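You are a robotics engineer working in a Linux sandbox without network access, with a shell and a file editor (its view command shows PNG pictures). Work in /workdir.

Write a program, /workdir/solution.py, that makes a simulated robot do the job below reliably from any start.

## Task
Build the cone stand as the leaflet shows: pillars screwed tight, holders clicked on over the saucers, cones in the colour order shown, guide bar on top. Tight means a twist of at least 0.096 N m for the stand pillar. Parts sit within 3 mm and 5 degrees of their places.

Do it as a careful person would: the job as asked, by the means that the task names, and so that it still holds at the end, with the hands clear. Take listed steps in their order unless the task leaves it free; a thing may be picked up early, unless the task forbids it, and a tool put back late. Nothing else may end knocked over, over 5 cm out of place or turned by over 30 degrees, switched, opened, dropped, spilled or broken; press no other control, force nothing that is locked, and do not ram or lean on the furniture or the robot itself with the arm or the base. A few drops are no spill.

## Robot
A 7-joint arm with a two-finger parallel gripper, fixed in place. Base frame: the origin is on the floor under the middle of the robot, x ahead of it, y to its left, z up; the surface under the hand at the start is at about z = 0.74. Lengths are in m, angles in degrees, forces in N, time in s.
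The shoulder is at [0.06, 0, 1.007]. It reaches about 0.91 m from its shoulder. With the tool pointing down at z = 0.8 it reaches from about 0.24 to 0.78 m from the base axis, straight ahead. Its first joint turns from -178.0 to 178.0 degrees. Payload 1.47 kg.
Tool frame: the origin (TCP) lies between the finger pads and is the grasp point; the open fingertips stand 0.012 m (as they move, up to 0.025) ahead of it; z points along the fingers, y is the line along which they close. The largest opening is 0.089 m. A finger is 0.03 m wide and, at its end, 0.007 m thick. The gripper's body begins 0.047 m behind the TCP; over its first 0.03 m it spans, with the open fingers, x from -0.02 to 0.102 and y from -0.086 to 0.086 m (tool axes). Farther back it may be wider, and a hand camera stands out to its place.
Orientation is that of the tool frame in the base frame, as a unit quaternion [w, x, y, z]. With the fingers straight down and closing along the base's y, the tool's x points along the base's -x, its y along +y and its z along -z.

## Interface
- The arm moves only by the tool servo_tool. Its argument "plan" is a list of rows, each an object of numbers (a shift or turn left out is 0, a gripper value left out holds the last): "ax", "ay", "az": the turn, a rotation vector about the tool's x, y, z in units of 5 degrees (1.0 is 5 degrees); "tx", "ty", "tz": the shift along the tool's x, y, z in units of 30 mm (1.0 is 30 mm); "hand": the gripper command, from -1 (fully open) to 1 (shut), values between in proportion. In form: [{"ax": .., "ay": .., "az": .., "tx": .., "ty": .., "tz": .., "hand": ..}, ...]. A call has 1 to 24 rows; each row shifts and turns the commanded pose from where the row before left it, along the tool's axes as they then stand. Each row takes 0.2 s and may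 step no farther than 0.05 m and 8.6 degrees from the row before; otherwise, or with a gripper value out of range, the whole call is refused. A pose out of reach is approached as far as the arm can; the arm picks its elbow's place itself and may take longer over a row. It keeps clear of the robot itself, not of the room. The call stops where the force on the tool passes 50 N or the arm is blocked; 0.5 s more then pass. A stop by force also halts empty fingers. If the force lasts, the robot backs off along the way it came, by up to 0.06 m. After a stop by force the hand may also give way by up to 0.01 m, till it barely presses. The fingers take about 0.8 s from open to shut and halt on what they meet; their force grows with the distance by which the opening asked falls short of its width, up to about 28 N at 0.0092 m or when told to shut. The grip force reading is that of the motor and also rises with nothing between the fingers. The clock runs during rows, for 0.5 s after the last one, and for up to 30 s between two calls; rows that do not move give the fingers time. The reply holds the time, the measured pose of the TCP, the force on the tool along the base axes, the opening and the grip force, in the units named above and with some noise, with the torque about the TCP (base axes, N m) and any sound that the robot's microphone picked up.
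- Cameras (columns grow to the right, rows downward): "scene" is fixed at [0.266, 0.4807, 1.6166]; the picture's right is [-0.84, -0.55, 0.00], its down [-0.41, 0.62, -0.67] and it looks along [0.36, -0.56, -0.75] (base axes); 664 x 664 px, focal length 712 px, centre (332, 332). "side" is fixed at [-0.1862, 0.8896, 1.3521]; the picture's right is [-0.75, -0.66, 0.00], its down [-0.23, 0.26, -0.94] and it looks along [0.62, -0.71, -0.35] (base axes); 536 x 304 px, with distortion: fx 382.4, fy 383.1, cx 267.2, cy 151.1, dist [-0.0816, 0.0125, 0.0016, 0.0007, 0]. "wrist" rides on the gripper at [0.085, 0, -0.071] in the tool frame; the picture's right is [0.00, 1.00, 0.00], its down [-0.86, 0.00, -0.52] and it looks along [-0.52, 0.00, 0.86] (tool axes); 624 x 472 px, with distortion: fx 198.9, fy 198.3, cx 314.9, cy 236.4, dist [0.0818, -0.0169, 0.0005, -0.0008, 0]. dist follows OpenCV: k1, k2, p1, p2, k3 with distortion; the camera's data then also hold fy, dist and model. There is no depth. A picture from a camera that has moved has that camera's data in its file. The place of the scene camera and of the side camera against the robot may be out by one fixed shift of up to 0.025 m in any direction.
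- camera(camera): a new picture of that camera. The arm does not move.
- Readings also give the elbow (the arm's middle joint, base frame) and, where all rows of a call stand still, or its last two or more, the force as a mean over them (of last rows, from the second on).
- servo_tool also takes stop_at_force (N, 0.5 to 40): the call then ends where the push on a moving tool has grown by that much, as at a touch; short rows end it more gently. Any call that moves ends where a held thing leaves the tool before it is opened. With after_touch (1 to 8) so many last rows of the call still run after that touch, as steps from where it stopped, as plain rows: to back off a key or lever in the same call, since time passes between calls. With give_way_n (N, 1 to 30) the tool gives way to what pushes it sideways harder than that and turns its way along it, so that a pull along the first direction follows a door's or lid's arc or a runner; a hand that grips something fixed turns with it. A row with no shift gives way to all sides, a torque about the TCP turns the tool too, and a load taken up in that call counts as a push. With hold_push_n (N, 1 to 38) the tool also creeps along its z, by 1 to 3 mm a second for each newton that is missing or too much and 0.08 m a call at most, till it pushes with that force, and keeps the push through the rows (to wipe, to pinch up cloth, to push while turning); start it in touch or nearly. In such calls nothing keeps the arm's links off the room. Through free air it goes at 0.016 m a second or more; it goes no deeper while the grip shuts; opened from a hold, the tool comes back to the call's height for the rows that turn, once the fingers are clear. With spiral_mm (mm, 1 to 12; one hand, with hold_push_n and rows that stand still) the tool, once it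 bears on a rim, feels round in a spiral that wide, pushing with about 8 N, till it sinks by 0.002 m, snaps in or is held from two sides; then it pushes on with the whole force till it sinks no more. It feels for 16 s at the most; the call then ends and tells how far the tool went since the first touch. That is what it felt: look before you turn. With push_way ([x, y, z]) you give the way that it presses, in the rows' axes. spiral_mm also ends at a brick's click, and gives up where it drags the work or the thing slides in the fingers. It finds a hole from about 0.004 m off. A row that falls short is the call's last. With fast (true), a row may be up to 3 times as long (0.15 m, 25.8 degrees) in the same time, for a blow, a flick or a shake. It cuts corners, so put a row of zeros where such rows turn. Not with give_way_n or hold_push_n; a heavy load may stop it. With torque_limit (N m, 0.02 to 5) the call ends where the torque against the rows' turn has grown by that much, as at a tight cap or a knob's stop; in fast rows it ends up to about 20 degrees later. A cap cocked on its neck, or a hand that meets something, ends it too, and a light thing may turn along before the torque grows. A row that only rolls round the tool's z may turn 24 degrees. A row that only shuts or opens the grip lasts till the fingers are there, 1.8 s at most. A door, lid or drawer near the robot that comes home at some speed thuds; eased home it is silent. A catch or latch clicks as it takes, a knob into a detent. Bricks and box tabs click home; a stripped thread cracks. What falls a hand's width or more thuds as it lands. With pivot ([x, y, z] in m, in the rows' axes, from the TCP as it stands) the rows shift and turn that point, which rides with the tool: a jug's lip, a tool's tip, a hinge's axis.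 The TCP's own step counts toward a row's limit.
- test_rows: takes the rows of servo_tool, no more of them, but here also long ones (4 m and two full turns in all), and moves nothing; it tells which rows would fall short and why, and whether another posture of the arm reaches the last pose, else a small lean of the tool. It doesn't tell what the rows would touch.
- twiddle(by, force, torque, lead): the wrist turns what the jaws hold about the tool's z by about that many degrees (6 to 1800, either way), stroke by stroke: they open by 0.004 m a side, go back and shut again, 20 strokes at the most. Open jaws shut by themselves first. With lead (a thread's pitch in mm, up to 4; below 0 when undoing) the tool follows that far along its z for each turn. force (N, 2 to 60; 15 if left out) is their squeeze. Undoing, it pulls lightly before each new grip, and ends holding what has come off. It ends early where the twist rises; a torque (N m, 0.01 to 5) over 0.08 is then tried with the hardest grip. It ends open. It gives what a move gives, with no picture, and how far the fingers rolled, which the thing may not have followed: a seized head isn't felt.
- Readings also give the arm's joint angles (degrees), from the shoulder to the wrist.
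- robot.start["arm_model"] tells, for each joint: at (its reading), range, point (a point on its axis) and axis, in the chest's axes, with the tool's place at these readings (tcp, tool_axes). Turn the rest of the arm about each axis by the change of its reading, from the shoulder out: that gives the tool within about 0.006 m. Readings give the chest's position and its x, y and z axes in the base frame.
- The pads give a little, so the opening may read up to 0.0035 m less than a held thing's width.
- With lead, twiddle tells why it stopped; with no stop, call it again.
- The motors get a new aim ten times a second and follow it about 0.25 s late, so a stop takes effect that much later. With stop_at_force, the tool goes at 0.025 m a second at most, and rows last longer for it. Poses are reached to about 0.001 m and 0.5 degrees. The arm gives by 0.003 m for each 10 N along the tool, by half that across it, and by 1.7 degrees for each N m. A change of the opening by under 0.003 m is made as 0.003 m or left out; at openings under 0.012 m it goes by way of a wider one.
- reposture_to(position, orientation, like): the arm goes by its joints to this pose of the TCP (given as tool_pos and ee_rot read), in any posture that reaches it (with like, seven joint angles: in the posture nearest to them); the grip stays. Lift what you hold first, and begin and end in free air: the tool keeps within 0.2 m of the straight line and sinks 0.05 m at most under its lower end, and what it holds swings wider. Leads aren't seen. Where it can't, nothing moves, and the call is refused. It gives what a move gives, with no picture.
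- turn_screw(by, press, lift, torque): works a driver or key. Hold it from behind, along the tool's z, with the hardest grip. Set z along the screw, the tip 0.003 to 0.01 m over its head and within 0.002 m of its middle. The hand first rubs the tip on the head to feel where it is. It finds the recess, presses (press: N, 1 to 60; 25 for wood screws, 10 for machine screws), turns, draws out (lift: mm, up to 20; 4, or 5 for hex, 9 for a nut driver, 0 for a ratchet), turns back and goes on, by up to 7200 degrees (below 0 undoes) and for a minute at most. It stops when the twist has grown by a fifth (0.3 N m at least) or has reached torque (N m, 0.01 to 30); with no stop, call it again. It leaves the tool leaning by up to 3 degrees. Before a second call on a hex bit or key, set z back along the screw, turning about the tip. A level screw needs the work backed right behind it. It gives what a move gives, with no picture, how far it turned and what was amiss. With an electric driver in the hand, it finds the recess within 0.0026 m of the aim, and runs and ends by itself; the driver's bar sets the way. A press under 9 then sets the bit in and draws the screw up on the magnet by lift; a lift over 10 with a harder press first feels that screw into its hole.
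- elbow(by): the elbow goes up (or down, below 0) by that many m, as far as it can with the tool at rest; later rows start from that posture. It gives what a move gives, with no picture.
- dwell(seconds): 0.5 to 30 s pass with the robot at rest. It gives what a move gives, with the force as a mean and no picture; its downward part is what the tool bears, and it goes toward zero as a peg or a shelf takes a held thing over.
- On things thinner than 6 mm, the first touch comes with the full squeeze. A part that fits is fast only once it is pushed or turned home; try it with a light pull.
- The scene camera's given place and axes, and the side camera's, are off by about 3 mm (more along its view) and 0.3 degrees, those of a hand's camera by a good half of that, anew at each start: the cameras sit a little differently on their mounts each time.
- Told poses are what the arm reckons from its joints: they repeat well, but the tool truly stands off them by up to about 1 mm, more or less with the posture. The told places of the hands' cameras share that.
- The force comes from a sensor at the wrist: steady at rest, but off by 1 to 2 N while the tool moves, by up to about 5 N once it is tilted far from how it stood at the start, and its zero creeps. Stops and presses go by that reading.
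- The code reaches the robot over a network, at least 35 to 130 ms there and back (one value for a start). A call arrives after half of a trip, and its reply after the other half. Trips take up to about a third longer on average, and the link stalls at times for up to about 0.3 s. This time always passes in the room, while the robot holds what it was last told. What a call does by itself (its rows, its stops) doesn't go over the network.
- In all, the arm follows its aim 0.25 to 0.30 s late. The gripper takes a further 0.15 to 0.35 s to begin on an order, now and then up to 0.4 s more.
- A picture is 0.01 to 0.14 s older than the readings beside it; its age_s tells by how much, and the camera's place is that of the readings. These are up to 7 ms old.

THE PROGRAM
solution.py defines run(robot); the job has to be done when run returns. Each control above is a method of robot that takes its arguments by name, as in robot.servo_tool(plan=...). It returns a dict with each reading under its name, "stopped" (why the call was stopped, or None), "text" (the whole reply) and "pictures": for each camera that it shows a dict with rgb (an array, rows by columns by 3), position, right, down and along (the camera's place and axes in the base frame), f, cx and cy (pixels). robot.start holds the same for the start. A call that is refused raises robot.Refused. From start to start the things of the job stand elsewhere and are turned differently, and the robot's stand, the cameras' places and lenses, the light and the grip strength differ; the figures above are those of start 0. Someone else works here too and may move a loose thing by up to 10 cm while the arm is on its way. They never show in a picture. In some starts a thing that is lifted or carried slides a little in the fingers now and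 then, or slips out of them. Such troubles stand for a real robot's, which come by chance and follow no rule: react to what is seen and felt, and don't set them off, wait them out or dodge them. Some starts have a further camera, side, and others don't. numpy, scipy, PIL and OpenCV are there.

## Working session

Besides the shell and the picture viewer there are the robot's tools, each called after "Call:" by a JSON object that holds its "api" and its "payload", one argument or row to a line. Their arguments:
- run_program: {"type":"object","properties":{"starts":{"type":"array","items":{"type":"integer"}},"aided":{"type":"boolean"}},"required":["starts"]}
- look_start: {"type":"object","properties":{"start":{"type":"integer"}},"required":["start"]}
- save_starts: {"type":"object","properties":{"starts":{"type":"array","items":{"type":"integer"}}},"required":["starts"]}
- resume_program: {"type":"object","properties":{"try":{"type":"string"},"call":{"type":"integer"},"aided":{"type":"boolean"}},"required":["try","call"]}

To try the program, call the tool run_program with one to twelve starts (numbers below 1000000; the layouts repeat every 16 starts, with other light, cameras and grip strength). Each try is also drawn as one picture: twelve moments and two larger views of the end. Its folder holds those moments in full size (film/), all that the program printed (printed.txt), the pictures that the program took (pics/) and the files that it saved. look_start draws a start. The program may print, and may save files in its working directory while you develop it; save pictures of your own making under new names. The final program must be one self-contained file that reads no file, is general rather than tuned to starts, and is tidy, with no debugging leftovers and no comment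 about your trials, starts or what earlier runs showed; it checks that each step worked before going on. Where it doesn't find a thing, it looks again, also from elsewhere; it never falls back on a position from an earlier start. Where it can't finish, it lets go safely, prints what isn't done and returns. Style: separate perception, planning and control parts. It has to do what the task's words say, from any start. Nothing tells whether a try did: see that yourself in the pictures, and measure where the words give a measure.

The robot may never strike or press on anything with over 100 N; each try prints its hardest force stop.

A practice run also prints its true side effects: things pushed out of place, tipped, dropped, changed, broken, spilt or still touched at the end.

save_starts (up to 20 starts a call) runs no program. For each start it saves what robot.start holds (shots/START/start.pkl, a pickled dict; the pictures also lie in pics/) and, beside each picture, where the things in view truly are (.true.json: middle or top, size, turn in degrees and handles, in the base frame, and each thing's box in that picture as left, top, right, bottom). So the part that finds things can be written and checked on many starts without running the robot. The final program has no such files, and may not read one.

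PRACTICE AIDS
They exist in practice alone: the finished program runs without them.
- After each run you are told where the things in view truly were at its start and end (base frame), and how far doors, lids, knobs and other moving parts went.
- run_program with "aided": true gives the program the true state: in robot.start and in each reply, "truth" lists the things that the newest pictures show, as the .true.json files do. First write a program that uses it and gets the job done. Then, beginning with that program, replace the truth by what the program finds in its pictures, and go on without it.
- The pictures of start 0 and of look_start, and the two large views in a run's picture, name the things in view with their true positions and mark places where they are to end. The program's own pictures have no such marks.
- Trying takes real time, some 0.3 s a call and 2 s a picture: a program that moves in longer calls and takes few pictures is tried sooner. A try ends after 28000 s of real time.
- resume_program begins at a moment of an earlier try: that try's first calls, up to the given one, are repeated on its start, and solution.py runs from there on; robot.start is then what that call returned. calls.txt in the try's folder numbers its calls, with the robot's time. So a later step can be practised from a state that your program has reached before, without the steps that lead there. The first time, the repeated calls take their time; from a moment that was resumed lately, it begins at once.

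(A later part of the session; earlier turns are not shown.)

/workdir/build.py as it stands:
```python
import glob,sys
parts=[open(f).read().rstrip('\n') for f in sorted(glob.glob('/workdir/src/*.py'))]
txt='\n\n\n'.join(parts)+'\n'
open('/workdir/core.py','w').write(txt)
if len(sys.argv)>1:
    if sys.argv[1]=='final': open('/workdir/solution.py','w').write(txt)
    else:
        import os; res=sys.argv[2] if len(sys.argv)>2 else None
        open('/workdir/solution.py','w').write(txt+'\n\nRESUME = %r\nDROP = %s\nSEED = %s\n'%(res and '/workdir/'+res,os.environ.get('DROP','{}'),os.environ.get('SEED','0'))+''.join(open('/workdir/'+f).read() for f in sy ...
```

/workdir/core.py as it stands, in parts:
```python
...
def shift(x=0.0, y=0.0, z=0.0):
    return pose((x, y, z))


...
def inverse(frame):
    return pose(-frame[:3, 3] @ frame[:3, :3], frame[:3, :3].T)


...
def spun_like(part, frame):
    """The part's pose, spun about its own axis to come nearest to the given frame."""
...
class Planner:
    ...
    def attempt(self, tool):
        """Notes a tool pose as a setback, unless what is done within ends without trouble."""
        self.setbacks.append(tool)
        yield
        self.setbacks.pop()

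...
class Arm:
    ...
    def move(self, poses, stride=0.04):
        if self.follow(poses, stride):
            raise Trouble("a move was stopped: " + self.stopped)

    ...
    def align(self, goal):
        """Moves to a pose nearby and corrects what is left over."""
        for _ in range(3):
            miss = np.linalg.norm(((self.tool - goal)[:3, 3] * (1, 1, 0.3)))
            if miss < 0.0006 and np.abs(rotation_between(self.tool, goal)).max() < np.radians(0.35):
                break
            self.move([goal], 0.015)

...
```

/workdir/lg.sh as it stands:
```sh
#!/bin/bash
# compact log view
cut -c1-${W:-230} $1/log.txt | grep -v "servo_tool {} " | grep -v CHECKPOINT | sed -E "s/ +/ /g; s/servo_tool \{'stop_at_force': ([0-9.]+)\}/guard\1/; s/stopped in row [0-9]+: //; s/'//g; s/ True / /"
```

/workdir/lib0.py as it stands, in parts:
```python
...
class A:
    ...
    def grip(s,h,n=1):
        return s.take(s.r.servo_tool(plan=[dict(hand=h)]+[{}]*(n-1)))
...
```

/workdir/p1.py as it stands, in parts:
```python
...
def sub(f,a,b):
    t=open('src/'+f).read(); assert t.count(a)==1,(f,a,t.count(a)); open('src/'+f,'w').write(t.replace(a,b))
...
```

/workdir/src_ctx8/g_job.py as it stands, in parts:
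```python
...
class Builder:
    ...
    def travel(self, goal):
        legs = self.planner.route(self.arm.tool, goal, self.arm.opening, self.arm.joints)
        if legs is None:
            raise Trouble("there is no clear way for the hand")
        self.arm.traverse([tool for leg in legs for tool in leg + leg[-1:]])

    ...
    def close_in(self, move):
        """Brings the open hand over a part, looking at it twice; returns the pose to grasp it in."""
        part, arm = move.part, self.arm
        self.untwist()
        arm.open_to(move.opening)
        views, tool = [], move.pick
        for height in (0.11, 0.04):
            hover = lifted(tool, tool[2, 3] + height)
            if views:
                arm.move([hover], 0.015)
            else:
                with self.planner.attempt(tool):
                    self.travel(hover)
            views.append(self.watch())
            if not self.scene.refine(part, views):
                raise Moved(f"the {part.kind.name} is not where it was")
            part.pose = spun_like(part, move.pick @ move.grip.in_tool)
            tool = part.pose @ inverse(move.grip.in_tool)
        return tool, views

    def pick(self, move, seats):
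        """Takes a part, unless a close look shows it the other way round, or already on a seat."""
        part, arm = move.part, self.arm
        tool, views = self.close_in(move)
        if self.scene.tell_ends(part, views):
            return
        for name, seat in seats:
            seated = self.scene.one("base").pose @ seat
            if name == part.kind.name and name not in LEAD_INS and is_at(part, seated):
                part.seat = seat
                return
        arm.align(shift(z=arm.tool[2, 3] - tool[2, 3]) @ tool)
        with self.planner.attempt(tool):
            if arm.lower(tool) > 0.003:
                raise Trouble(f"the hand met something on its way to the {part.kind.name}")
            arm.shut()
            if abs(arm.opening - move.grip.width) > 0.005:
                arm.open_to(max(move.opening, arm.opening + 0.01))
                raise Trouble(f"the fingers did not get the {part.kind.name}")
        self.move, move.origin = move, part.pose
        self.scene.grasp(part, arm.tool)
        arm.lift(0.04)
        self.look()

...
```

View /workdir/runs/043_start67/film.png

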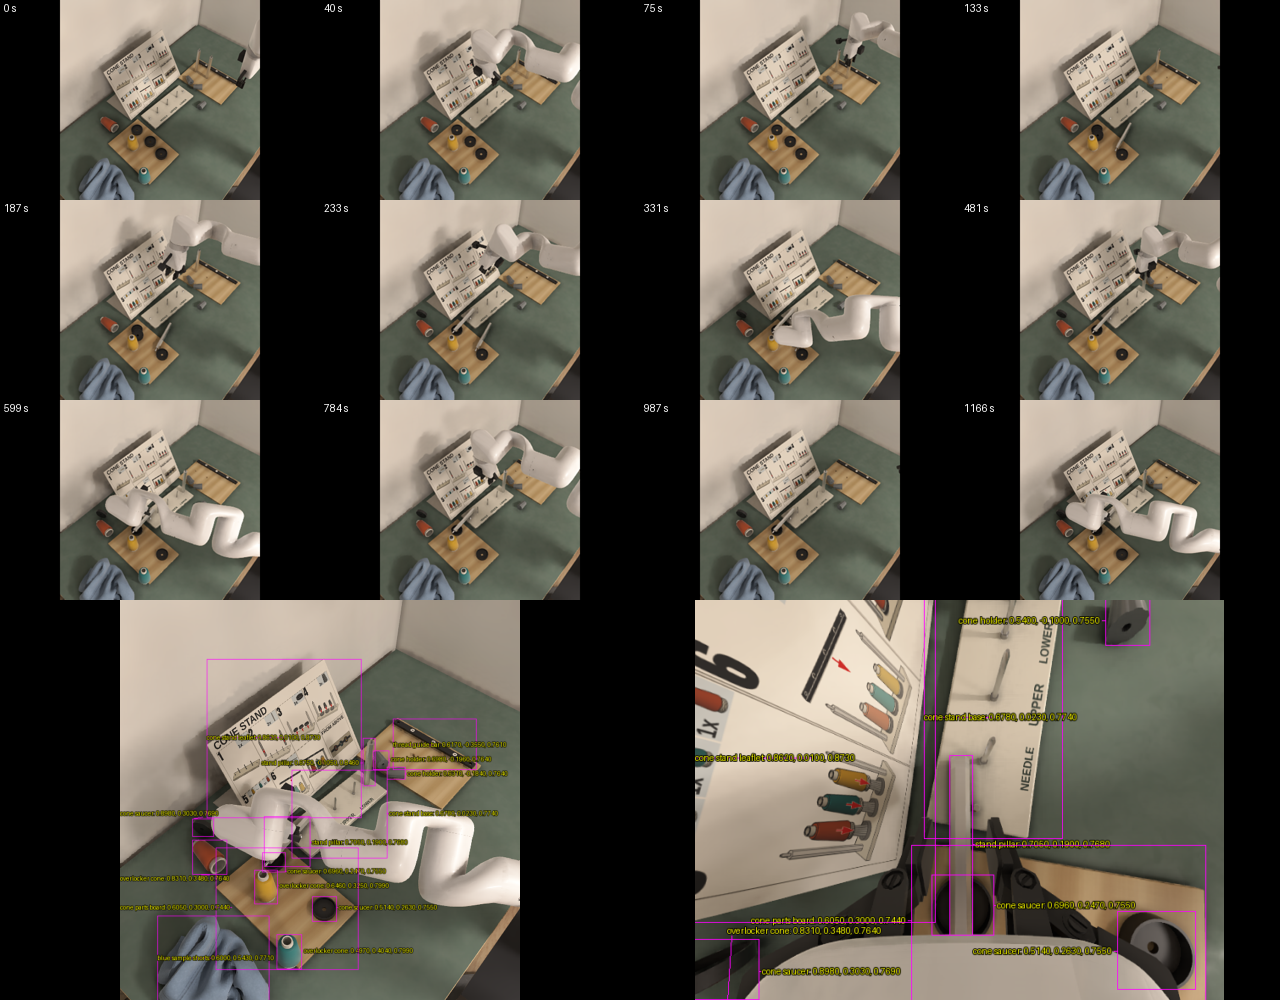

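```bash
cd /workdir && cat > p2.py <<'EOF'
from p1 import *
f='g_job.py'
sub(f,'''            if views:
                arm.move([hover], 0.015)
            else:
                with self.planner.attempt(tool):
                    self.travel(hover)
''','''            with self.planner.attempt(tool):
                if views:
                    arm.move([hover], 0.015)
                else:
                    self.travel(hover)
''')
sub(f,'''            part.pose = spun_like(part, move.pick @ move.grip.in_tool)
            tool = part.pose @ inverse(move.grip.in_tool)
''','''            tool = spun_like(part, move.pick @ move.grip.in_tool) @ inverse(move.grip.in_tool)
''')
sub(f,'''        arm.align(shift(z=arm.tool[2, 3] - tool[2, 3]) @ tool)
        with self.planner.attempt(tool):
            if arm.lower''','''        with self.planner.attempt(tool):
            arm.align(shift(z=arm.tool[2, 3] - tool[2, 3]) @ tool)
            if arm.lower''')
sub(f,'''        self.move, move.origin = move, part.pose
''','''        part.pose = move.origin = tool @ move.grip.in_tool
        self.move = move
''')
EOF
python p2.py; awk '$1>=153 && $1<=157' runs/043_start67/joints.txt; sed -n 1,128p src/c_robot.py; for s in 74 65 71; do W=170 ./lg.sh runs/043_start$s | grep -B3 -A8 "held back" | cut -c1-170; done
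```

```text
153 camera None None
154 servo_tool [0.7055, 0.1885, 0.8302] [34.4, 69.5, -19.1, 37.6, -16.7, 88.0, 111.7]
155 camera None None
156 servo_tool [0.7071, 0.189, 0.8306] [32.8, 74.7, -19.2, 27.6, -16.0, 93.0, 109.3]
157 servo_tool [0.7067, 0.1882, 0.8298] [32.8, 74.7, -19.2, 27.7, -16.1, 93.0, 109.3]
# ======================================================================================
# The robot's shape and joints
# ======================================================================================

OPEN = 0.089


def fingertip_reach(opening):
    """How far the fingertips stand ahead of the TCP; they swing on 55 mm links."""
    return np.sqrt(0.055 ** 2 - (opening / 2 - 0.009) ** 2) - 0.030


@functools.lru_cache(maxsize=None)
def finger_spheres(opening):
    """Both fingers with their links, as rows of (x, y, z, radius) in the tool frame."""
    pad, tip = opening / 2, fingertip_reach(opening)
    swing = np.arcsin((pad - 0.009) / 0.055) + np.radians(24)
    knee = np.array([0.035 + 0.044 * np.sin(swing), -0.092 + 0.044 * np.cos(swing)])
    chain = np.array([(0.035, -0.092), knee, (pad + 0.022, tip - 0.060), (pad + 0.011, tip - 0.047)])
    spheres = [(x, pad + y, tip, 0.0) for x in (-0.015, 0.015) for y in (0, 0.007)]
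    spheres += [(x, pad + 0.0035, tip - back, 0.0035)
                for x in np.linspace(-0.0115, 0.0115, 5) for back in (0.0035, 0.009)]
    spheres += [(x, pad + 0.007, tip - back, 0.007)
                for x in (-0.008, 0, 0.008) for back in (0.016, 0.024, 0.032, 0.04)]
    spheres += [(0, *(a + share * (b - a)), 0.013)
                for a, b in zip(chain, chain[1:]) for share in (0.5, 1.0)]
    return np.vstack([spheres, np.array(spheres) * (1, -1, 1, 1)])


HAND_BODY = np.array(
    [(x, y, -0.054, 0.008) for x in (-0.014, 0.014) for y in np.linspace(-0.04, 0.04, 11)]
    + [(0, y, -0.067, 0.021) for y in np.linspace(-0.032, 0.032, 5)]
    + [(0, y, -0.088, 0.032) for y in (-0.021, 0, 0.021)]
    + [(0, y, z, 0.039) for y in (-0.015, 0.015) for z in (-0.112, -0.138)]
    + [(0, 0, z, 0.046) for z in (-0.17, -0.2, -0.23)]
    + [(0, -0.04, -0.165, 0.018)]
    + [(-0.043, y, z, 0.016) for y in (-0.007, 0.007) for z in (-0.093, -0.111)])
CAMERA_BODY = np.array([(0.092, 0, -0.075, 0.02), (0.088, 0, -0.09, 0.02), (0.06, 0, -0.108, 0.014)])


def hand_spheres(opening):
    return np.vstack([finger_spheres(round(min(opening, OPEN), 3)), HAND_BODY, CAMERA_BODY])


SHOULDER = np.array([0.06, 0.0, 1.007])
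UPPER_ARM, FOREARM, FOREARM_BEND = 0.2977, 0.3512, np.radians(12.75)
WRIST_BEHIND, WRIST_ASIDE = 0.247, 0.076
LAST_JOINT_RANGE = 155.0
LEAST_SPARE, PLANNED_SPARE = 0.001, 0.006  # of the arm's reach: on the way, and at a pose to work in

Posture = collections.namedtuple("Posture", "spheres last_joint spare strain")


def arm_posture(tools):
    """The elbow-up posture for an array of tool poses, with the reach that it has to spare."""
    def dot(a, b):
        return np.sum(a * b, axis=1, keepdims=True)

    axis = tools[:, :3, 2]
    flange = tools[:, :3, 3] - WRIST_BEHIND * axis
    outward = aside = unit((flange - SHOULDER) * (1, 1, 0))
    for _ in range(5):
        wrist = flange - WRIST_ASIDE * aside
        span = np.linalg.norm(wrist - SHOULDER, axis=1, keepdims=True)
        along = (wrist - SHOULDER) / span
        above = unit(UP - along[:, 2:] * along)
        ahead = np.clip((span ** 2 + UPPER_ARM ** 2 - FOREARM ** 2) / (2 * span), -UPPER_ARM, UPPER_ARM)
        elbow = SHOULDER + ahead * along + np.sqrt(UPPER_ARM ** 2 - ahead ** 2) * above
        chord = unit(wrist - elbow)
        forearm = (np.cos(FOREARM_BEND) * chord
                   + np.sin(FOREARM_BEND) * np.cross(np.cross(along, above), chord))
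        straight = dot(forearm, axis)
        aside = unit(forearm - straight * axis)
    last = np.degrees(np.arctan2(-dot(aside, tools[:, :3, 1]), dot(aside, tools[:, :3, 0])))
    facing = dot(aside, outward)
    spare = np.min([UPPER_ARM + FOREARM - span, dot(wrist - SHOULDER, outward) - 0.145,
                    0.991 - straight, (straight + 0.78) / 5, (facing + 0.03) / 5], axis=0)
    strain = (0.4 * (last / LAST_JOINT_RANGE) ** 2 + 0.5 * (1 - facing)
              + 5 * np.maximum(straight - 0.8, 0))
    centres = [flange, (flange + wrist) / 2] + [wrist - back * forearm for back in (0, 0.07, 0.14, 0.21)]
    radii = np.tile([0.055, 0.06, 0.075, 0.07, 0.07, 0.07], (len(tools), 1))
    return Posture(np.dstack([np.stack(centres, axis=1), radii]), last[:, 0], spare[:, 0], strain[:, 0])


class Chain:
    """The arm's joints. It follows a way with their least motion, so its posture can drift."""

    def __init__(self, start, tool):
        model = start["arm_model"]
        chest = pose(start["chest position"], np.transpose(start["chest axes"]))
        self.axes, self.points = unit(model["axis"] @ chest[:3, :3].T), apply(chest, model["point"])
        self.zero, self.tool, self.limits = np.array(model["at"]), tool, np.transpose(model["range"])

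    def kinematics(self, angles):
        """The tool's pose, and its motion for each joint's."""
        frame, joints = np.eye(4), []
        for axis, point, angle in zip(self.axes, self.points, np.radians(angles - self.zero)):
            joints.append((frame[:3, :3] @ axis, apply(frame, point)))
            rotation = cv2.Rodrigues(axis * angle)[0]
            frame = frame @ pose(point - rotation @ point, rotation)
        tool, (axes, points) = frame @ self.tool, np.transpose(joints, (1, 0, 2))
        return tool, np.c_[np.cross(axes, tool[:3, 3] - points), axes].T

    def track(self, angles, poses):
        """The joint angles that the arm will pass through along the poses."""
        track = [np.array(angles, float)]
        for goal, share in itertools.product(poses, (0.5, 1.0)):
            tool, motions = self.kinematics(track[-1])
            miss = np.r_[goal[:3, 3] - tool[:3, 3], tool[:3, :3] @ rotation_between(tool, goal)]
            step = motions.T @ np.linalg.solve(motions @ motions.T + 1e-4 * np.eye(6), share * miss)
            track.append(np.clip(track[-1] + np.degrees(step).clip(-25, 25), *self.limits))
        return np.array(track)

    def risk(self, angles, poses):
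        """How near the wrist comes to flipping over or to a joint's limit along the poses."""
        track = self.track(angles, poses)
        return (0.1 * max(min(angles[5], 12) - track[:, 5].min(), 0)
                + 0.1 * max(np.abs(track[:, 6]).max() - max(abs(angles[6]), 166), 0)
                + 0.003 * max(abs(track[-1, 2]) - 20, 0))


def pointing(heading, lean=0.0):
    """The tool pointing down, with the camera's side towards heading and the tips leaning that way."""
    return turn("z", heading) @ turn("x", 180) @ turn("y", lean)


def around_shoulder(radius, azimuth, height):
    return shift(*SHOULDER[:2], height) @ turn("z", azimuth) @ shift(x=radius)
 35 90.6 guard5.0 [0.4429, 0.0926, 0.9355] F [0.0, -0.1, 0.1] w 0.0187 J2 -16 J3 -40 J7 5 TOUCH
 36 91.4 guard4.0 [0.4429, 0.0926, 0.9355] F [0.0, -0.2, 0.0] w 0.0187 J2 -16 J3 -40 J7 5 
 36 91.4 lowered, left 0.0 mm, xy off [-0.2 0. ]
 36 91.4 TROUBLE the part is held back
 40 97.7 reposture_to {} [0.4681, 0.0988, 1.0598] F [0.1, -0.2, 0.1] w 0.0389 J2 -12 J3 -0 J7 -0 
 52 118.0 STOCK v14-19 missing [] base 0.49
 52 118.0 pillar m0.33 err [-0.4 0.1 0. ] tilt 0/0 [ 0.721 -0.242 0.839]
 56 143.8 v20 track base m0.49 err [-0.4 -0.6 -0.1] tilt 0/0 yaw 0.1
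 58 149.5 guard4.0 [0.444, 0.0921, 0.9046] F [0.0, -0.1, 0.1] w 0.0389 J2 -10 J3 1 J7 -0 
 58 149.5 lowered, left -1.3 mm, xy off [ 0.4 -0.2]
 59 211.4 twiddle {by: 1800, force: 15, torque: 0.13, lead: 1.25} [0.4434, 0.0921, 0.8997] F [0.1, 0.0, 0.0] w 0.0264 J2 -10 J3 18 J7 157 fingers rolled: 1
 60 253.6 twiddle {by: 1800, force: 15, torque: 0.13, lead: 1.25} [0.4438, 0.0924, 0.898] F [0.2, -0.2, 0.0] w 0.0264 J2 -9 J3 6 J7 5 fingers rolled: 363.0
 94 261.9 guard5.0 [0.6168, 0.0437, 0.9326] F [0.0, -0.4, 0.2] w 0.0173 J2 7 J3 1 J7 7 TOUCH
 95 262.8 guard4.0 [0.6169, 0.0437, 0.9323] F [0.0, -0.3, 0.0] w 0.0173 J2 7 J3 1 J7 7 
 95 262.8 lowered, left 0.0 mm, xy off [0. 0.1]
 95 262.8 TROUBLE the part is held back
 109 286.3 STOCK v20-25 missing [] base 0.59
 113 301.4 v26 track base m0.54 err [ 0.9 0.9 -0.1] tilt 0/0 yaw -0.2
 114 306.5 guard4.0 [0.6171, 0.0439, 0.9053] F [0.0, -0.6, 0.3] w 0.0403 J2 20 J3 1 J7 0 
 114 306.5 lowered, left -0.6 mm, xy off [0. 0.1]
 115 369.7 twiddle {by: 1800, force: 15, torque: 0.13, lead: 1.25} [0.6162, 0.0431, 0.9005] F [-0.1, -0.3, 0.1] w 0.0264 J2 22 J3 -20 J7 154 fingers rolled:
 116 413.5 twiddle {by: 1800, force: 15, torque: 0.13, lead: 1.25} [0.6164, 0.0437, 0.8989] F [-0.1, -0.2, 0.3] w 0.0264 J2 21 J3 -7 J7 8 fingers rolled: 39
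 118 415.4 v27 track base m0.53 err [ 0.7 1. -0.1] tilt 0/0 yaw -0.1
Traceback (most recent call last):
```

```bash
cd /workdir && python build.py dev.py
```

```text
(no output)
```

Call:
{"api": "run_program", "payload": {
  "starts": [78,79,80,81,82,83],
  "aided": true
}}

```text
start 78: the program ran to its end; ended at 1450 s after 649 calls; force stops 0; side effects: none; picture: runs/044_start78/film.png
truly, at the start (base frame, m): cone stand base middle [0.556, -0.032, 0.774], turned 95.0 degrees; cone saucer middle [0.488, 0.199, 0.755], turned 17.0 degrees; overlocker cone middle [0.807, 0.403, 0.763], turned -36.0 degrees; cone saucer middle [0.578, 0.227, 0.755], turned 45.0 degrees; overlocker cone middle [0.474, 0.324, 0.799], turned -159.0 degrees; cone saucer middle [0.712, 0.2, 0.755], turned 90.0 degrees; overlocker cone middle [0.622, 0.326, 0.799], turned 2.0 degrees; thread guide bar middle [0.617, -0.405, 0.761], turned 0.0 degrees; stand pillar middle [0.637, -0.335, 0.839], turned 90.0 degrees; stand pillar middle [0.717, -0.335, 0.839], turned 90.0 degrees; cone holder middle [0.627, -0.278, 0.764], turned -93.0 degrees; cone holder middle [0.587, -0.344, 0.764], turned -78.0 degrees; cone holder middle [0.65, -0.18, 0.755], turned 140.0 degrees; cone parts board middle [0.617, 0.25, 0.744], turned -90.0 degrees; blue sample shorts middle [0.599, 0.493, 0.771], its own corners (two of the hem, then the upper outer ends) [[0.558, 0.453, 0.741], [0.685, 0.481, 0.742], [0.649, 0.531, 0.741], [0.514, 0.54, 0.741]], the middle of its top edge [0.603, 0.601, 0.744], 23% lying open
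truly, at the end (base frame, m): cone stand base middle [0.556, -0.032, 0.774], turned 95.0 degrees; cone saucer middle [0.558, -0.107, 0.762], turned -33.0 degrees; overlocker cone middle [0.558, -0.109, 0.81], turned -45.0 degrees; cone saucer middle [0.545, 0.042, 0.762], turned 19.0 degrees; overlocker cone middle [0.552, -0.032, 0.81], turned 152.0 degrees; cone saucer middle [0.552, -0.032, 0.762], turned -54.0 degrees; overlocker cone middle [0.545, 0.042, 0.81], turned 37.0 degrees; thread guide bar middle [0.552, -0.032, 0.925], turned -85.0 degrees; stand pillar middle [0.563, -0.16, 0.846], turned 145.0 degrees; stand pillar middle [0.54, 0.095, 0.846], turned 98.0 degrees; cone holder middle [0.551, -0.032, 0.785], turned -119.0 degrees; cone holder middle [0.558, -0.107, 0.785], turned 149.0 degrees; cone holder middle [0.544, 0.042, 0.785], turned 161.0 degrees; cone stand leaflet middle [0.862, -0.039, 0.873], turned -90.0 degrees
103 T the pillar did not go on
196 T the fingers did not get the saucer
223 T stopped in row 6: the held thing left the tool; th
317 T the part is held back
561 T stopped in row 8: the held thing left the tool; th
The cone stand is built.
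end 649 {}

start 79: the program ran to its end; ended at 1178 s after 526 calls; force stops 0; side effects: none; picture: runs/044_start79/film.png
truly, at the start (base frame, m): cone stand base middle [0.578, 0.061, 0.774], turned 8.0 degrees; cone saucer middle [0.485, 0.293, 0.755], turned 66.0 degrees; overlocker cone middle [0.755, 0.391, 0.799], turned 164.0 degrees; cone saucer middle [0.614, 0.292, 0.755], turned 91.0 degrees; overlocker cone middle [0.496, 0.389, 0.799], turned -138.0 degrees; cone saucer middle [0.709, 0.294, 0.755], turned 91.0 degrees; overlocker cone middle [0.653, 0.493, 0.768], turned 179.0 degrees; thread guide bar middle [0.617, -0.305, 0.761], turned 0.0 degrees; stand pillar middle [0.637, -0.235, 0.839], turned 90.0 degrees; stand pillar middle [0.717, -0.235, 0.839], turned 90.0 degrees; cone holder middle [0.566, -0.096, 0.755], turned 141.0 degrees; cone holder middle [0.577, -0.2, 0.764], turned -126.0 degrees; cone holder middle [0.525, -0.065, 0.755], turned -14.0 degrees; pillar parts board middle [0.617, -0.23, 0.749], turned -90.0 degrees; cone stand leaflet middle [0.862, 0.061, 0.873], turned -90.0 degrees
truly, at the end (base frame, m): cone stand base middle [0.578, 0.061, 0.774], turned 8.0 degrees; cone saucer middle [0.652, 0.076, 0.762], turned -5.0 degrees; overlocker cone middle [0.503, 0.055, 0.81], turned -82.0 degrees; cone saucer middle [0.504, 0.055, 0.762], turned 27.0 degrees; overlocker cone middle [0.578, 0.066, 0.81], turned 174.0 degrees; cone saucer middle [0.576, 0.066, 0.762], turned 60.0 degrees; overlocker cone middle [0.653, 0.076, 0.81], turned -22.0 degrees; thread guide bar middle [0.577, 0.066, 0.925], turned 9.0 degrees; stand pillar middle [0.45, 0.048, 0.846], turned 105.0 degrees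; stand pillar middle [0.704, 0.084, 0.846], turned 106.0 degrees; cone holder middle [0.651, 0.077, 0.785], turned 9.0 degrees; cone holder middle [0.503, 0.055, 0.785], turned -116.0 degrees; cone holder middle [0.577, 0.066, 0.785], turned -100.0 degrees; cone stand leaflet middle [0.862, 0.061, 0.873], turned -90.0 degrees; cone parts board middle [0.613, 0.342, 0.744], turned -89.0 degrees
245 T stopped in row 4: the held thing left the tool; th
413 T stopped in row 17: the held thing left the tool; t
The cone stand is built.
end 526 {}

start 80: the program ran to its end; ended at 1133 s after 492 calls; force stops 1, the hardest at 50 N; side effects: none; picture: runs/044_start80/film.png
truly, at the start (base frame, m): cone stand base middle [0.646, -0.101, 0.774], turned -96.0 degrees; cone saucer middle [0.468, 0.174, 0.754], turned -169.0 degrees; overlocker cone middle [0.711, 0.288, 0.799], turned -75.0 degrees; cone saucer middle [0.619, 0.17, 0.755], turned -109.0 degrees; overlocker cone middle [0.546, 0.261, 0.799], turned 91.0 degrees; cone saucer middle [0.712, 0.15, 0.755], turned 90.0 degrees; overlocker cone middle [0.617, 0.25, 0.799], turned 90.0 degrees; thread guide bar middle [0.617, -0.455, 0.761], turned 0.0 degrees; stand pillar middle [0.637, -0.385, 0.839], turned 90.0 degrees; stand pillar middle [0.717, -0.385, 0.839], turned 90.0 degrees; cone holder middle [0.554, -0.373, 0.764], turned -87.0 degrees; cone holder middle [0.489, -0.345, 0.764], turned -175.0 degrees; cone holder middle [0.538, -0.239, 0.755], turned 45.0 degrees; cone parts board middle [0.617, 0.2, 0.744], turned -90.0 degrees; blue sample shorts middle [0.599, 0.443, 0.771], its own corners (two of the hem, then the upper outer ends) [[0.558, 0.403, 0.741],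 [0.685, 0.431, 0.742], [0.65, 0.481, 0.741], [0.514, 0.49, 0.741]], the middle of its top edge [0.603, 0.551, 0.744], 23% lying open
truly, at the end (base frame, m): cone stand base middle [0.654, -0.108, 0.774], turned -106.0 degrees; cone saucer middle [0.638, -0.181, 0.762], turned -149.0 degrees; overlocker cone middle [0.68, -0.036, 0.81], turned 97.0 degrees; cone saucer middle [0.659, -0.11, 0.762], turned 127.0 degrees; overlocker cone middle [0.66, -0.109, 0.81], turned 62.0 degrees; cone saucer middle [0.681, -0.037, 0.762], turned 16.0 degrees; overlocker cone middle [0.637, -0.181, 0.81], turned 4.0 degrees; thread guide bar middle [0.66, -0.109, 0.925], turned 74.0 degrees; stand pillar middle [0.695, 0.014, 0.846], turned 151.0 degrees; stand pillar middle [0.623, -0.232, 0.846], turned 66.0 degrees; cone holder middle [0.659, -0.109, 0.785], turned -77.0 degrees; cone holder middle [0.68, -0.037, 0.785], turned -45.0 degrees; cone holder middle [0.638, -0.181, 0.785], turned 118.0 degrees; cone stand leaflet middle [0.862, -0.089, 0.873], turned -90.0 degrees; pillar parts board middle [0.617, -0.38, 0.749], turned -90.0 degrees
124 T the saucer has slipped
158 T the saucer has slipped
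398 T stopped in row 22: the held thing left the tool; t
The cone stand is built.
end 492 {}

start 81: the program ran to its end; ended at 1171 s after 586 calls; force stops 0; side effects: none; picture: runs/044_start81/film.png
truly, at the start (base frame, m): cone stand base middle [0.625, -0.085, 0.774], turned 91.0 degrees; cone saucer middle [0.469, 0.21, 0.755], turned -62.0 degrees; overlocker cone middle [0.704, 0.279, 0.799], turned 50.0 degrees; cone saucer middle [0.575, 0.147, 0.755], turned 91.0 degrees; overlocker cone middle [0.413, 0.362, 0.763], turned 43.0 degrees; cone saucer middle [0.69, 0.146, 0.755], turned -60.0 degrees; overlocker cone middle [0.555, 0.254, 0.799], turned 173.0 degrees; thread guide bar middle [0.617, -0.455, 0.761], turned 0.0 degrees; stand pillar middle [0.637, -0.385, 0.839], turned 90.0 degrees; stand pillar middle [0.717, -0.385, 0.839], turned 90.0 degrees; cone holder middle [0.67, -0.328, 0.764], turned -124.0 degrees; cone holder middle [0.517, -0.242, 0.755], turned 60.0 degrees; cone holder middle [0.564, -0.367, 0.764], turned 120.0 degrees
truly, at the end (base frame, m): cone stand base middle [0.625, -0.085, 0.774], turned 91.0 degrees; cone saucer middle [0.62, -0.084, 0.762], turned -178.0 degrees; overlocker cone middle [0.621, -0.159, 0.81], turned -92.0 degrees; cone saucer middle [0.622, -0.16, 0.762], turned 1.0 degrees; overlocker cone middle [0.621, -0.086, 0.81], turned -21.0 degrees; cone saucer middle [0.619, -0.009, 0.762], turned 8.0 degrees; overlocker cone middle [0.619, -0.01, 0.81], turned -152.0 degrees; thread guide bar middle [0.62, -0.086, 0.925], turned -89.0 degrees; stand pillar middle [0.622, -0.213, 0.846], turned 142.0 degrees; stand pillar middle [0.618, 0.043, 0.846], turned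 95.0 degrees; cone holder middle [0.621, -0.16, 0.785], turned -143.0 degrees; cone holder middle [0.619, -0.01, 0.785], turned -117.0 degrees; cone holder middle [0.62, -0.085, 0.785], turned -79.0 degrees; cone stand leaflet middle [0.862, -0.089, 0.873], turned -90.0 degrees
99 T the pillar did not go on
159 T the pillar did not go on
The cone stand is built.
end 586 {}

start 82: the program ran to its end; ended at 1167 s after 525 calls; force stops 0; side effects: none; picture: runs/044_start82/film.png
truly, at the start (base frame, m): cone stand base middle [0.55, 0.011, 0.774], turned 8.0 degrees; cone saucer middle [0.509, 0.161, 0.755], turned -123.0 degrees; overlocker cone middle [0.773, 0.397, 0.763], turned 115.0 degrees; cone saucer middle [0.603, 0.212, 0.755], turned -102.0 degrees; overlocker cone middle [0.514, 0.333, 0.799], turned 38.0 degrees; cone saucer middle [0.694, 0.191, 0.755], turned 91.0 degrees; overlocker cone middle [0.608, 0.337, 0.799], turned 41.0 degrees; thread guide bar middle [0.617, -0.405, 0.761], turned 0.0 degrees; stand pillar middle [0.637, -0.335, 0.839], turned 90.0 degrees; stand pillar middle [0.717, -0.335, 0.839], turned 90.0 degrees; cone holder middle [0.686, -0.174, 0.755], turned 92.0 degrees; cone holder middle [0.519, -0.351, 0.764], turned -143.0 degrees; cone holder middle [0.656, -0.292, 0.764], turned -98.0 degrees; blue sample shorts middle [0.599, 0.493, 0.771], its own corners (two of the hem, then the upper outer ends) [[0.558, 0.453, 0.741], [0.685, 0.481, 0.742], [0.649, 0.531, 0.741], [0.514, 0.54, 0.741]], the middle of its top edge [0.603, 0.601, 0.744], 23% lying open; cone parts board middle [0.598, 0.239, 0.744], turned -89.0 degrees
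truly, at the end (base frame, m): cone stand base middle [0.55, 0.011, 0.774], turned 8.0 degrees; cone saucer middle [0.624, 0.026, 0.762], turned -180.0 degrees; overlocker cone middle [0.475, 0.005, 0.81], turned -142.0 degrees; cone saucer middle [0.549, 0.016, 0.762], turned -130.0 degrees; overlocker cone middle [0.548, 0.015, 0.81], turned -5.0 degrees; cone saucer middle [0.475, 0.006, 0.762], turned 37.0 degrees; overlocker cone middle [0.624, 0.026, 0.81], turned -13.0 degrees; thread guide bar middle [0.55, 0.015, 0.925], turned 8.0 degrees; stand pillar middle [0.422, -0.002, 0.846], turned 146.0 degrees; stand pillar middle [0.676, 0.033, 0.846], turned 103.0 degrees; cone holder middle [0.549, 0.016, 0.785], turned -44.0 degrees; cone holder middle [0.623, 0.026, 0.785], turned 89.0 degrees; cone holder middle [0.475, 0.005, 0.785], turned -119.0 degrees; cone stand leaflet middle [0.862, -0.039, 0.873], turned -90.0 degrees; cone parts board middle [0.598, 0.239, 0.744], turned -89.0 degrees
The cone stand is built.
end 525 {}

start 83: the program ran to its end; ended at 1310 s after 558 calls; force stops 0; side effects: none; picture: runs/044_start83/film.png
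truly, at the start (base frame, m): cone stand base middle [0.679, 0.025, 0.774], turned -94.0 degrees; cone saucer middle [0.519, 0.264, 0.755], turned -175.0 degrees; overlocker cone middle [0.83, 0.318, 0.763], turned 65.0 degrees; cone saucer middle [0.602, 0.25, 0.755], turned 87.0 degrees; overlocker cone middle [0.496, 0.404, 0.799], turned 131.0 degrees; cone saucer middle [0.697, 0.246, 0.755], turned 87.0 degrees; overlocker cone middle [0.647, 0.324, 0.799], turned -15.0 degrees; thread guide bar middle [0.617, -0.355, 0.761], turned 0.0 degrees; stand pillar middle [0.637, -0.285, 0.839], turned 90.0 degrees; stand pillar middle [0.717, -0.285, 0.839], turned 90.0 degrees; cone holder middle [0.7, -0.194, 0.764], turned -30.0 degrees; cone holder middle [0.54, -0.099, 0.755], turned -159.0 degrees; cone holder middle [0.63, -0.182, 0.764], turned 35.0 degrees
truly, at the end (base frame, m): cone stand base middle [0.679, 0.025, 0.774], turned -94.0 degrees; cone saucer middle [0.69, 0.099, 0.762], turned -148.0 degrees; overlocker cone middle [0.69, 0.099, 0.81], turned 24.0 degrees; cone saucer middle [0.684, 0.023, 0.762], turned 119.0 degrees; overlocker cone middle [0.685, 0.023, 0.81], turned 99.0 degrees; cone saucer middle [0.679, -0.051, 0.762], turned -42.0 degrees; overlocker cone middle [0.679, -0.05, 0.81], turned -107.0 degrees; thread guide bar middle [0.684, 0.023, 0.925], turned 86.0 degrees; stand pillar middle [0.693, 0.152, 0.846], turned 166.0 degrees; stand pillar middle [0.675, -0.103, 0.846], turned 93.0 degrees; cone holder middle [0.684, 0.024, 0.785], turned -105.0 degrees; cone holder middle [0.689, 0.099, 0.785], turned -22.0 degrees; cone holder middle [0.679, -0.051, 0.785], turned 110.0 degrees; cone stand leaflet middle [0.862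, 0.011, 0.873], turned -90.0 degrees; cone parts board middle [0.605, 0.3, 0.744], turned -93.0 degrees
347 T stopped in row 4: the held thing left the tool; th
476 T stopped in row 17: the held thing left the tool; t
The cone stand is built.
end 558 {}
```

```bash
cd /workdir; for s in 78 81; do echo == $s; W=150 ./lg.sh runs/044_start$s | grep -v "guard\|twiddle" | awk '/PICK pillar/{p=1} /PICK saucer/{exit} p' | sed -E 's/^ *//' | awk '/lowered/{printf "%s ", $5; next} {print}' | cut -c1-170; done; W=220 ./lg.sh runs/044_start80 | grep -B12 -A3 "passed\|50 N" | cut -c1-220 | head -40; grep "track" runs/044_start80/log.txt | awk '{print $1, $NF}' | tr '\n' ';' | cut -c1-300
```

```text
== 78
19 49.8 PICK pillar [ 0.637 -0.336 0.839] mount cost 0.0 lean 0 w 0.017
21 70.4 reposture_to {} [0.4773, -0.0459, 1.0596] F [0.1, 0.2, 0.1] w 0.0887 J2 -12 J3 -0 J7 0 
24 75.8 v10 refine pillar m0.44 err [ 0.2 -1.1 0. ] tilt 0/0
26 77.7 v11 refine pillar m0.44 err [ 0. -0.6 0. ] tilt 0/0
-1.0 33 88.5 v12 held s0.32 pillar m0.43 err [ 0.2 -1.3 -0.1] tilt 0/0 <- [ 0.2 -1.3 -0.2] tilt 0/0
35 92.3 v13 held s0.35 pillar m0.37 err [ 0.4 -0.9 3.3] tilt 0/0 <- [ 0.4 -0.9 3.4] tilt 0/0
35 92.3 v13 track base m0.53 err [ 0.8 -0.2 -0.1] tilt 0/0 yaw 0.3
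-0.0 37 95.3 v14 held s0.32 pillar m0.36 err [ 0.2 -0.5 3. ] tilt 0/0 <- [ 0.3 -0.5 2.9] tilt 0/0
37 95.3 v14 track base m0.58 err [ 0.8 -0. -0.2] tilt 0/0 yaw 0.3
15.2 15.3 15.1 15.3 15.1 15.3 15.0 15.2 14.8 15.0 15.1 15.0 14.9 15.0 15.0 15.0 5.8 103 171.4 TROUBLE the pillar did not go on
106 176.2 v15 held s0.33 pillar m0.38 err [ 0.2 -0.6 -0.2] tilt 6/6 <- [ 3.8 -1.2 2. ] tilt 0/6
106 176.2 v15 track base m0.51 err [ 0.7 -0.9 -0.2] tilt 0/0 yaw 0.3
0.1 108 179.1 v16 held s0.33 pillar m0.41 err [ 1. -0.2 0.1] tilt 0/1 <- [ 1. -0.2 0. ] tilt 0/1
108 179.1 v16 track base m0.55 err [ 1. -0.8 -0.2] tilt 0/0 yaw 0.3
12.1 12.2 8.1 125 199.6 v17 track base m0.58 err [ 0.8 -0.3 -0.2] tilt 0/0 yaw 0.3
-0.6 130 304.2 v18 track base m0.49 err [ 0.5 -0.3 -0.2] tilt 0/0 yaw 0.3
130 304.2 PICK pillar [ 0.718 -0.335 0.839] mount cost 1.0 lean 13 w 0.017
134 313.7 v19 refine pillar m0.44 err [-0.2 -0.6 0. ] tilt 0/0
136 315.4 v20 refine pillar m0.43 err [-0.1 -0.6 0. ] tilt 0/0
-0.1 143 326.0 v21 held s0.31 pillar m0.40 err [ 0.1 -1.1 0.2] tilt 0/0 <- [ 0.1 -1.1 0.2] tilt 0/0
145 331.3 v22 held s0.38 pillar m0.44 err [ 0.4 -0.4 -0.2] tilt 1/1 <- [ 0.4 -0.4 -0.2] tilt 1/1
145 331.3 v22 track base m0.53 err [ 0.7 0.4 -0.3] tilt 0/0 yaw 0.2
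0.6 148 335.3 v23 held s0.34 pillar m0.39 err [0. 0. 0.3] tilt 0/0 <- [0. 0. 0.2] tilt 0/0
148 335.3 v23 track base m0.58 err [ 0.7 0.3 -0.3] tilt 0/0 yaw 0.2
12.5 8.4 160 350.4 v24 track base m0.52 err [ 0.8 0.2 -0.3] tilt 0/0 yaw 0.2
-0.4 167 465.4 v25 track base m0.42 err [ 0.5 0.7 -0.3] tilt 0/0 yaw 0.2
== 81
19 47.4 PICK pillar [ 0.637 -0.384 0.839] mount cost 0.0 lean 0 w 0.017
23 70.2 v10 refine pillar m0.43 err [-0.1 0.4 -0. ] tilt 0/0
25 71.4 v11 refine pillar m0.44 err [-0. 0.3 -0. ] tilt 0/0
1.0 30 80.0 v12 held s0.30 pillar m0.40 err [-0.1 0.1 0.1] tilt 0/0 <- [0. 0.2 0.2] tilt 0/0
32 83.9 v13 held s0.37 pillar m0.45 err [0.5 0.3 0.1] tilt 1/1 <- [0.5 0.3 0.2] tilt 1/1
32 83.9 v13 track base m0.39 err [-0.9 0.2 -0.1] tilt 0/0 yaw -0.1
0.2 35 87.5 v14 held s0.34 pillar m0.41 err [-0.1 0.3 0. ] tilt 0/0 <- [-0.1 0.2 0. ] tilt 0/0
35 87.5 v14 track base m0.43 err [-0.9 0.3 -0.2] tilt 0/0 yaw -0.1
12.3 12.1 12.1 12.2 12.1 12.0 12.1 12.0 12.1 12.1 12.2 12.0 11.9 11.8 11.8 10.9 2.6 99 158.2 TROUBLE the pillar did not go on
102 162.5 v15 held s0.32 pillar m0.35 err [ 0.2 0.2 -0.6] tilt 4/5 <- [ 2.9 -0.7 -0.5] tilt 0/5
102 162.5 v15 track base m0.46 err [-0.9 0.3 -0.2] tilt 0/0 yaw -0.0
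-0.1 107 167.9 v16 held s0.33 pillar m0.38 err [ 0.7 0.3 -0.5] tilt 0/1 <- [ 0.7 0.2 -0.6] tilt 0/1
107 167.9 v16 track base m0.48 err [-0.8 0.5 -0.2] tilt 0/0 yaw -0.0
11.2 11.5 11.4 11.1 11.4 11.3 11.3 11.3 11.4 11.4 11.2 2.3 159 223.6 TROUBLE the pillar did not go on
162 230.3 v17 held s0.27 pillar m0.31 err [-0.4 0.6 -3. ] tilt 4/5 <- [ 1.3 -1.8 -1.7] tilt 0/5
-0.2 164 233.0 v18 held s0.28 pillar m0.30 err [ 0. 0.4 -2.4] tilt 0/2 <- [ 0. 0.4 -2.3] tilt 0/2
5.9 179 257.8 STOCK v19-24 missing [] base 0.48
179 257.8 pillar m0.40 err [-0.5 1.2 0. ] tilt 0/0 [ 0.717 -0.384 0.839]
179 257.8 pillar m0.39 err [0.2 0.2 0. ] tilt 0/0 [ 0.333 -0.315 0.83 ]
179 257.8 PICK pillar [ 0.333 -0.315 0.83 ] mount cost 0.0 lean 0 w 0.017
182 279.3 v25 refine pillar m0.38 err [-0.4 -0. 0. ] tilt 0/0
184 281.1 v26 refine pillar m0.36 err [-0. 0.3 0. ] tilt 0/0
-0.2 188 289.1 v27 held s0.30 pillar m0.34 err [0.1 0.3 0.2] tilt 0/0 <- [0.2 0.4 0.1] tilt 0/0
190 292.9 v28 held s0.36 pillar m0.39 err [ 0.1 0.4 -0. ] tilt 0/0 <- [ 0.1 0.3 -0. ] tilt 0/0
190 292.9 v28 track base m0.41 err [-0.8 0. -0.1] tilt 0/0 yaw -0.1
-0.1 195 298.4 v29 held s0.34 pillar m0.40 err [ 0.1 0.2 -0. ] tilt 0/0 <- [ 0.1 0.2 -0.1] tilt 0/0
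195 298.4 v29 track base m0.42 err [-0.9 0.1 -0.2] tilt 0/0 yaw -0.0
11.8 7.9 212 412.3 v30 track base m0.28 err [-1.7 -0.3 -0.2] tilt 0/0 yaw 0.1
212 412.3 PICK pillar [ 0.717 -0.384 0.839] mount cost 1.6 lean 20 w 0.017
216 420.5 v31 refine pillar m0.43 err [-0.3 0.6 0. ] tilt 0/0
218 422.1 v32 refine pillar m0.39 err [-0.2 0.8 -0. ] tilt 0/0
0.5 222 430.1 v33 held s0.27 pillar m0.38 err [-0.9 0.2 -0.3] tilt 0/0 <- [-1. -0.1 -0.2] tilt 0/0
224 435.2 v34 held s0.37 pillar m0.40 err [-0.5 0.1 -0.2] tilt 1/1 <- [-0.6 0.1 -0.2] tilt 0/1
224 435.2 v34 track base m0.54 err [-0.9 1.3 -0.2] tilt 0/0 yaw -0.0
0.6 229 440.6 v35 held s0.33 pillar m0.36 err [-0.3 1. 0.1] tilt 0/0 <- [-0.4 1. 0.1] tilt 0/0
229 440.6 v35 track base m0.52 err [-0.8 1.3 -0.3] tilt 0/0 yaw -0.0
12.5 8.5 245 458.2 v36 track base m0.47 err [-0.8 0.8 -0.4] tilt 0/0 yaw -0.0
-0.6 250 569.6 v37 track base m0.50 err [-1. 0.9 -0.4] tilt 0/0 yaw -0.0
 269 718.7 v73 track base m0.31 err [ 0.2 1. -0.1] tilt 0/0 yaw -0.2
 270 721.4 guard4.0 [0.6622, -0.1101, 0.8703] F [0.0, -0.4, -0.3] w 0.0288 J2 35 J3 9 J7 9 
 270 721.4 lowered, left 0.5 mm, xy off [-0. -0.2]
 271 721.4 v74 held s0.22 holder m0.21 err [-2.1 0.5 -2.6] tilt 0/3 <- [-2.1 0.4 -2.6] tilt 0/3
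 271 721.4 v74 track base m0.34 err [ 0. 0.7 -0.2] tilt 0/0 yaw -0.2
 272 724.3 guard4.0 [0.6621, -0.11, 0.8467] F [0.1, -1.3, 0.2] w 0.0288 J2 36 J3 9 J7 9 TOUCH
 272 724.3 lowered, left 36.0 mm, xy off [0.1 0.3]
 278 732.1 guard4.0 [0.66, -0.1089, 0.8637] F [-0.1, -0.1, 1.3] w 0.0 J2 33 J3 9 J7 8 TOUCH
 278 732.1 lowered, left 31.7 mm, xy off [ 1.2 -0.2]
 279 735.2 servo_tool {hold_push_n: 15.0, give_way_n: 1.0} [0.6599, -0.1084, 0.8548] F [-0.4, 0.4, 14.9] w 0.0 J2 34 J3 9 J7 8 
 280 738.1 servo_tool {hold_push_n: 22.0, give_way_n: 1.0} [0.6601, -0.1081, 0.854] F [0.1, 0.0, 22.0] w 0.0 J2 34 J3 9 J7 8 
 281 741.1 servo_tool {hold_push_n: 28.0, give_way_n: 1.0} [0.6599, -0.1078, 0.8363] F [3.6, -0.2, 13.7] w 0.0 J2 35 J3 8 J7 8 
 282 742.0 servo_tool {hold_push_n: 33.0, give_way_n: 1.0} [0.6597, -0.1081, 0.8348] F [0.3, -0.4, -0.3] w 0.0 J2 35 J3 8 J7 8 heard: snap | the force on the tool passed its limit at 50 N (the
 283 744.2 servo_tool {hold_push_n: 1.0, give_way_n: 1.0} [0.6599, -0.1082, 0.8348] F [-0.1, -0.4, 0.3] w 0.0 J2 35 J3 8 J7 8 
 285 746.0 v75 track base m0.32 err [ 0.6 0.6 -0.2] tilt 0/0 yaw -0.3
 285 746.0 PICK holder [ 0.538 -0.239 0.754] rest cost 5.7 lean 16 w 0.050
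35 -0.4;38 -0.4;51 -0.2;64 -0.4;69 -0.3;81 -0.0;87 -0.1;103 0.0;106 -0.0;110 0.0;123 -0.2;152 -0.3;154 -0.3;215 -0.2;217 -0.2;231 -0.3;269 -0.2;271 -0.2;285 -0.3;347 -0.2;349 -0.2;365 -0.2;379 -0.2;382 -0.2;386 -0.2;426 -0.3;428 -0.3;432 -0.2;466 -0.2;468 -0.2;472 -0.2;485 -0.1;487 -0.1;491 -0.2;
```

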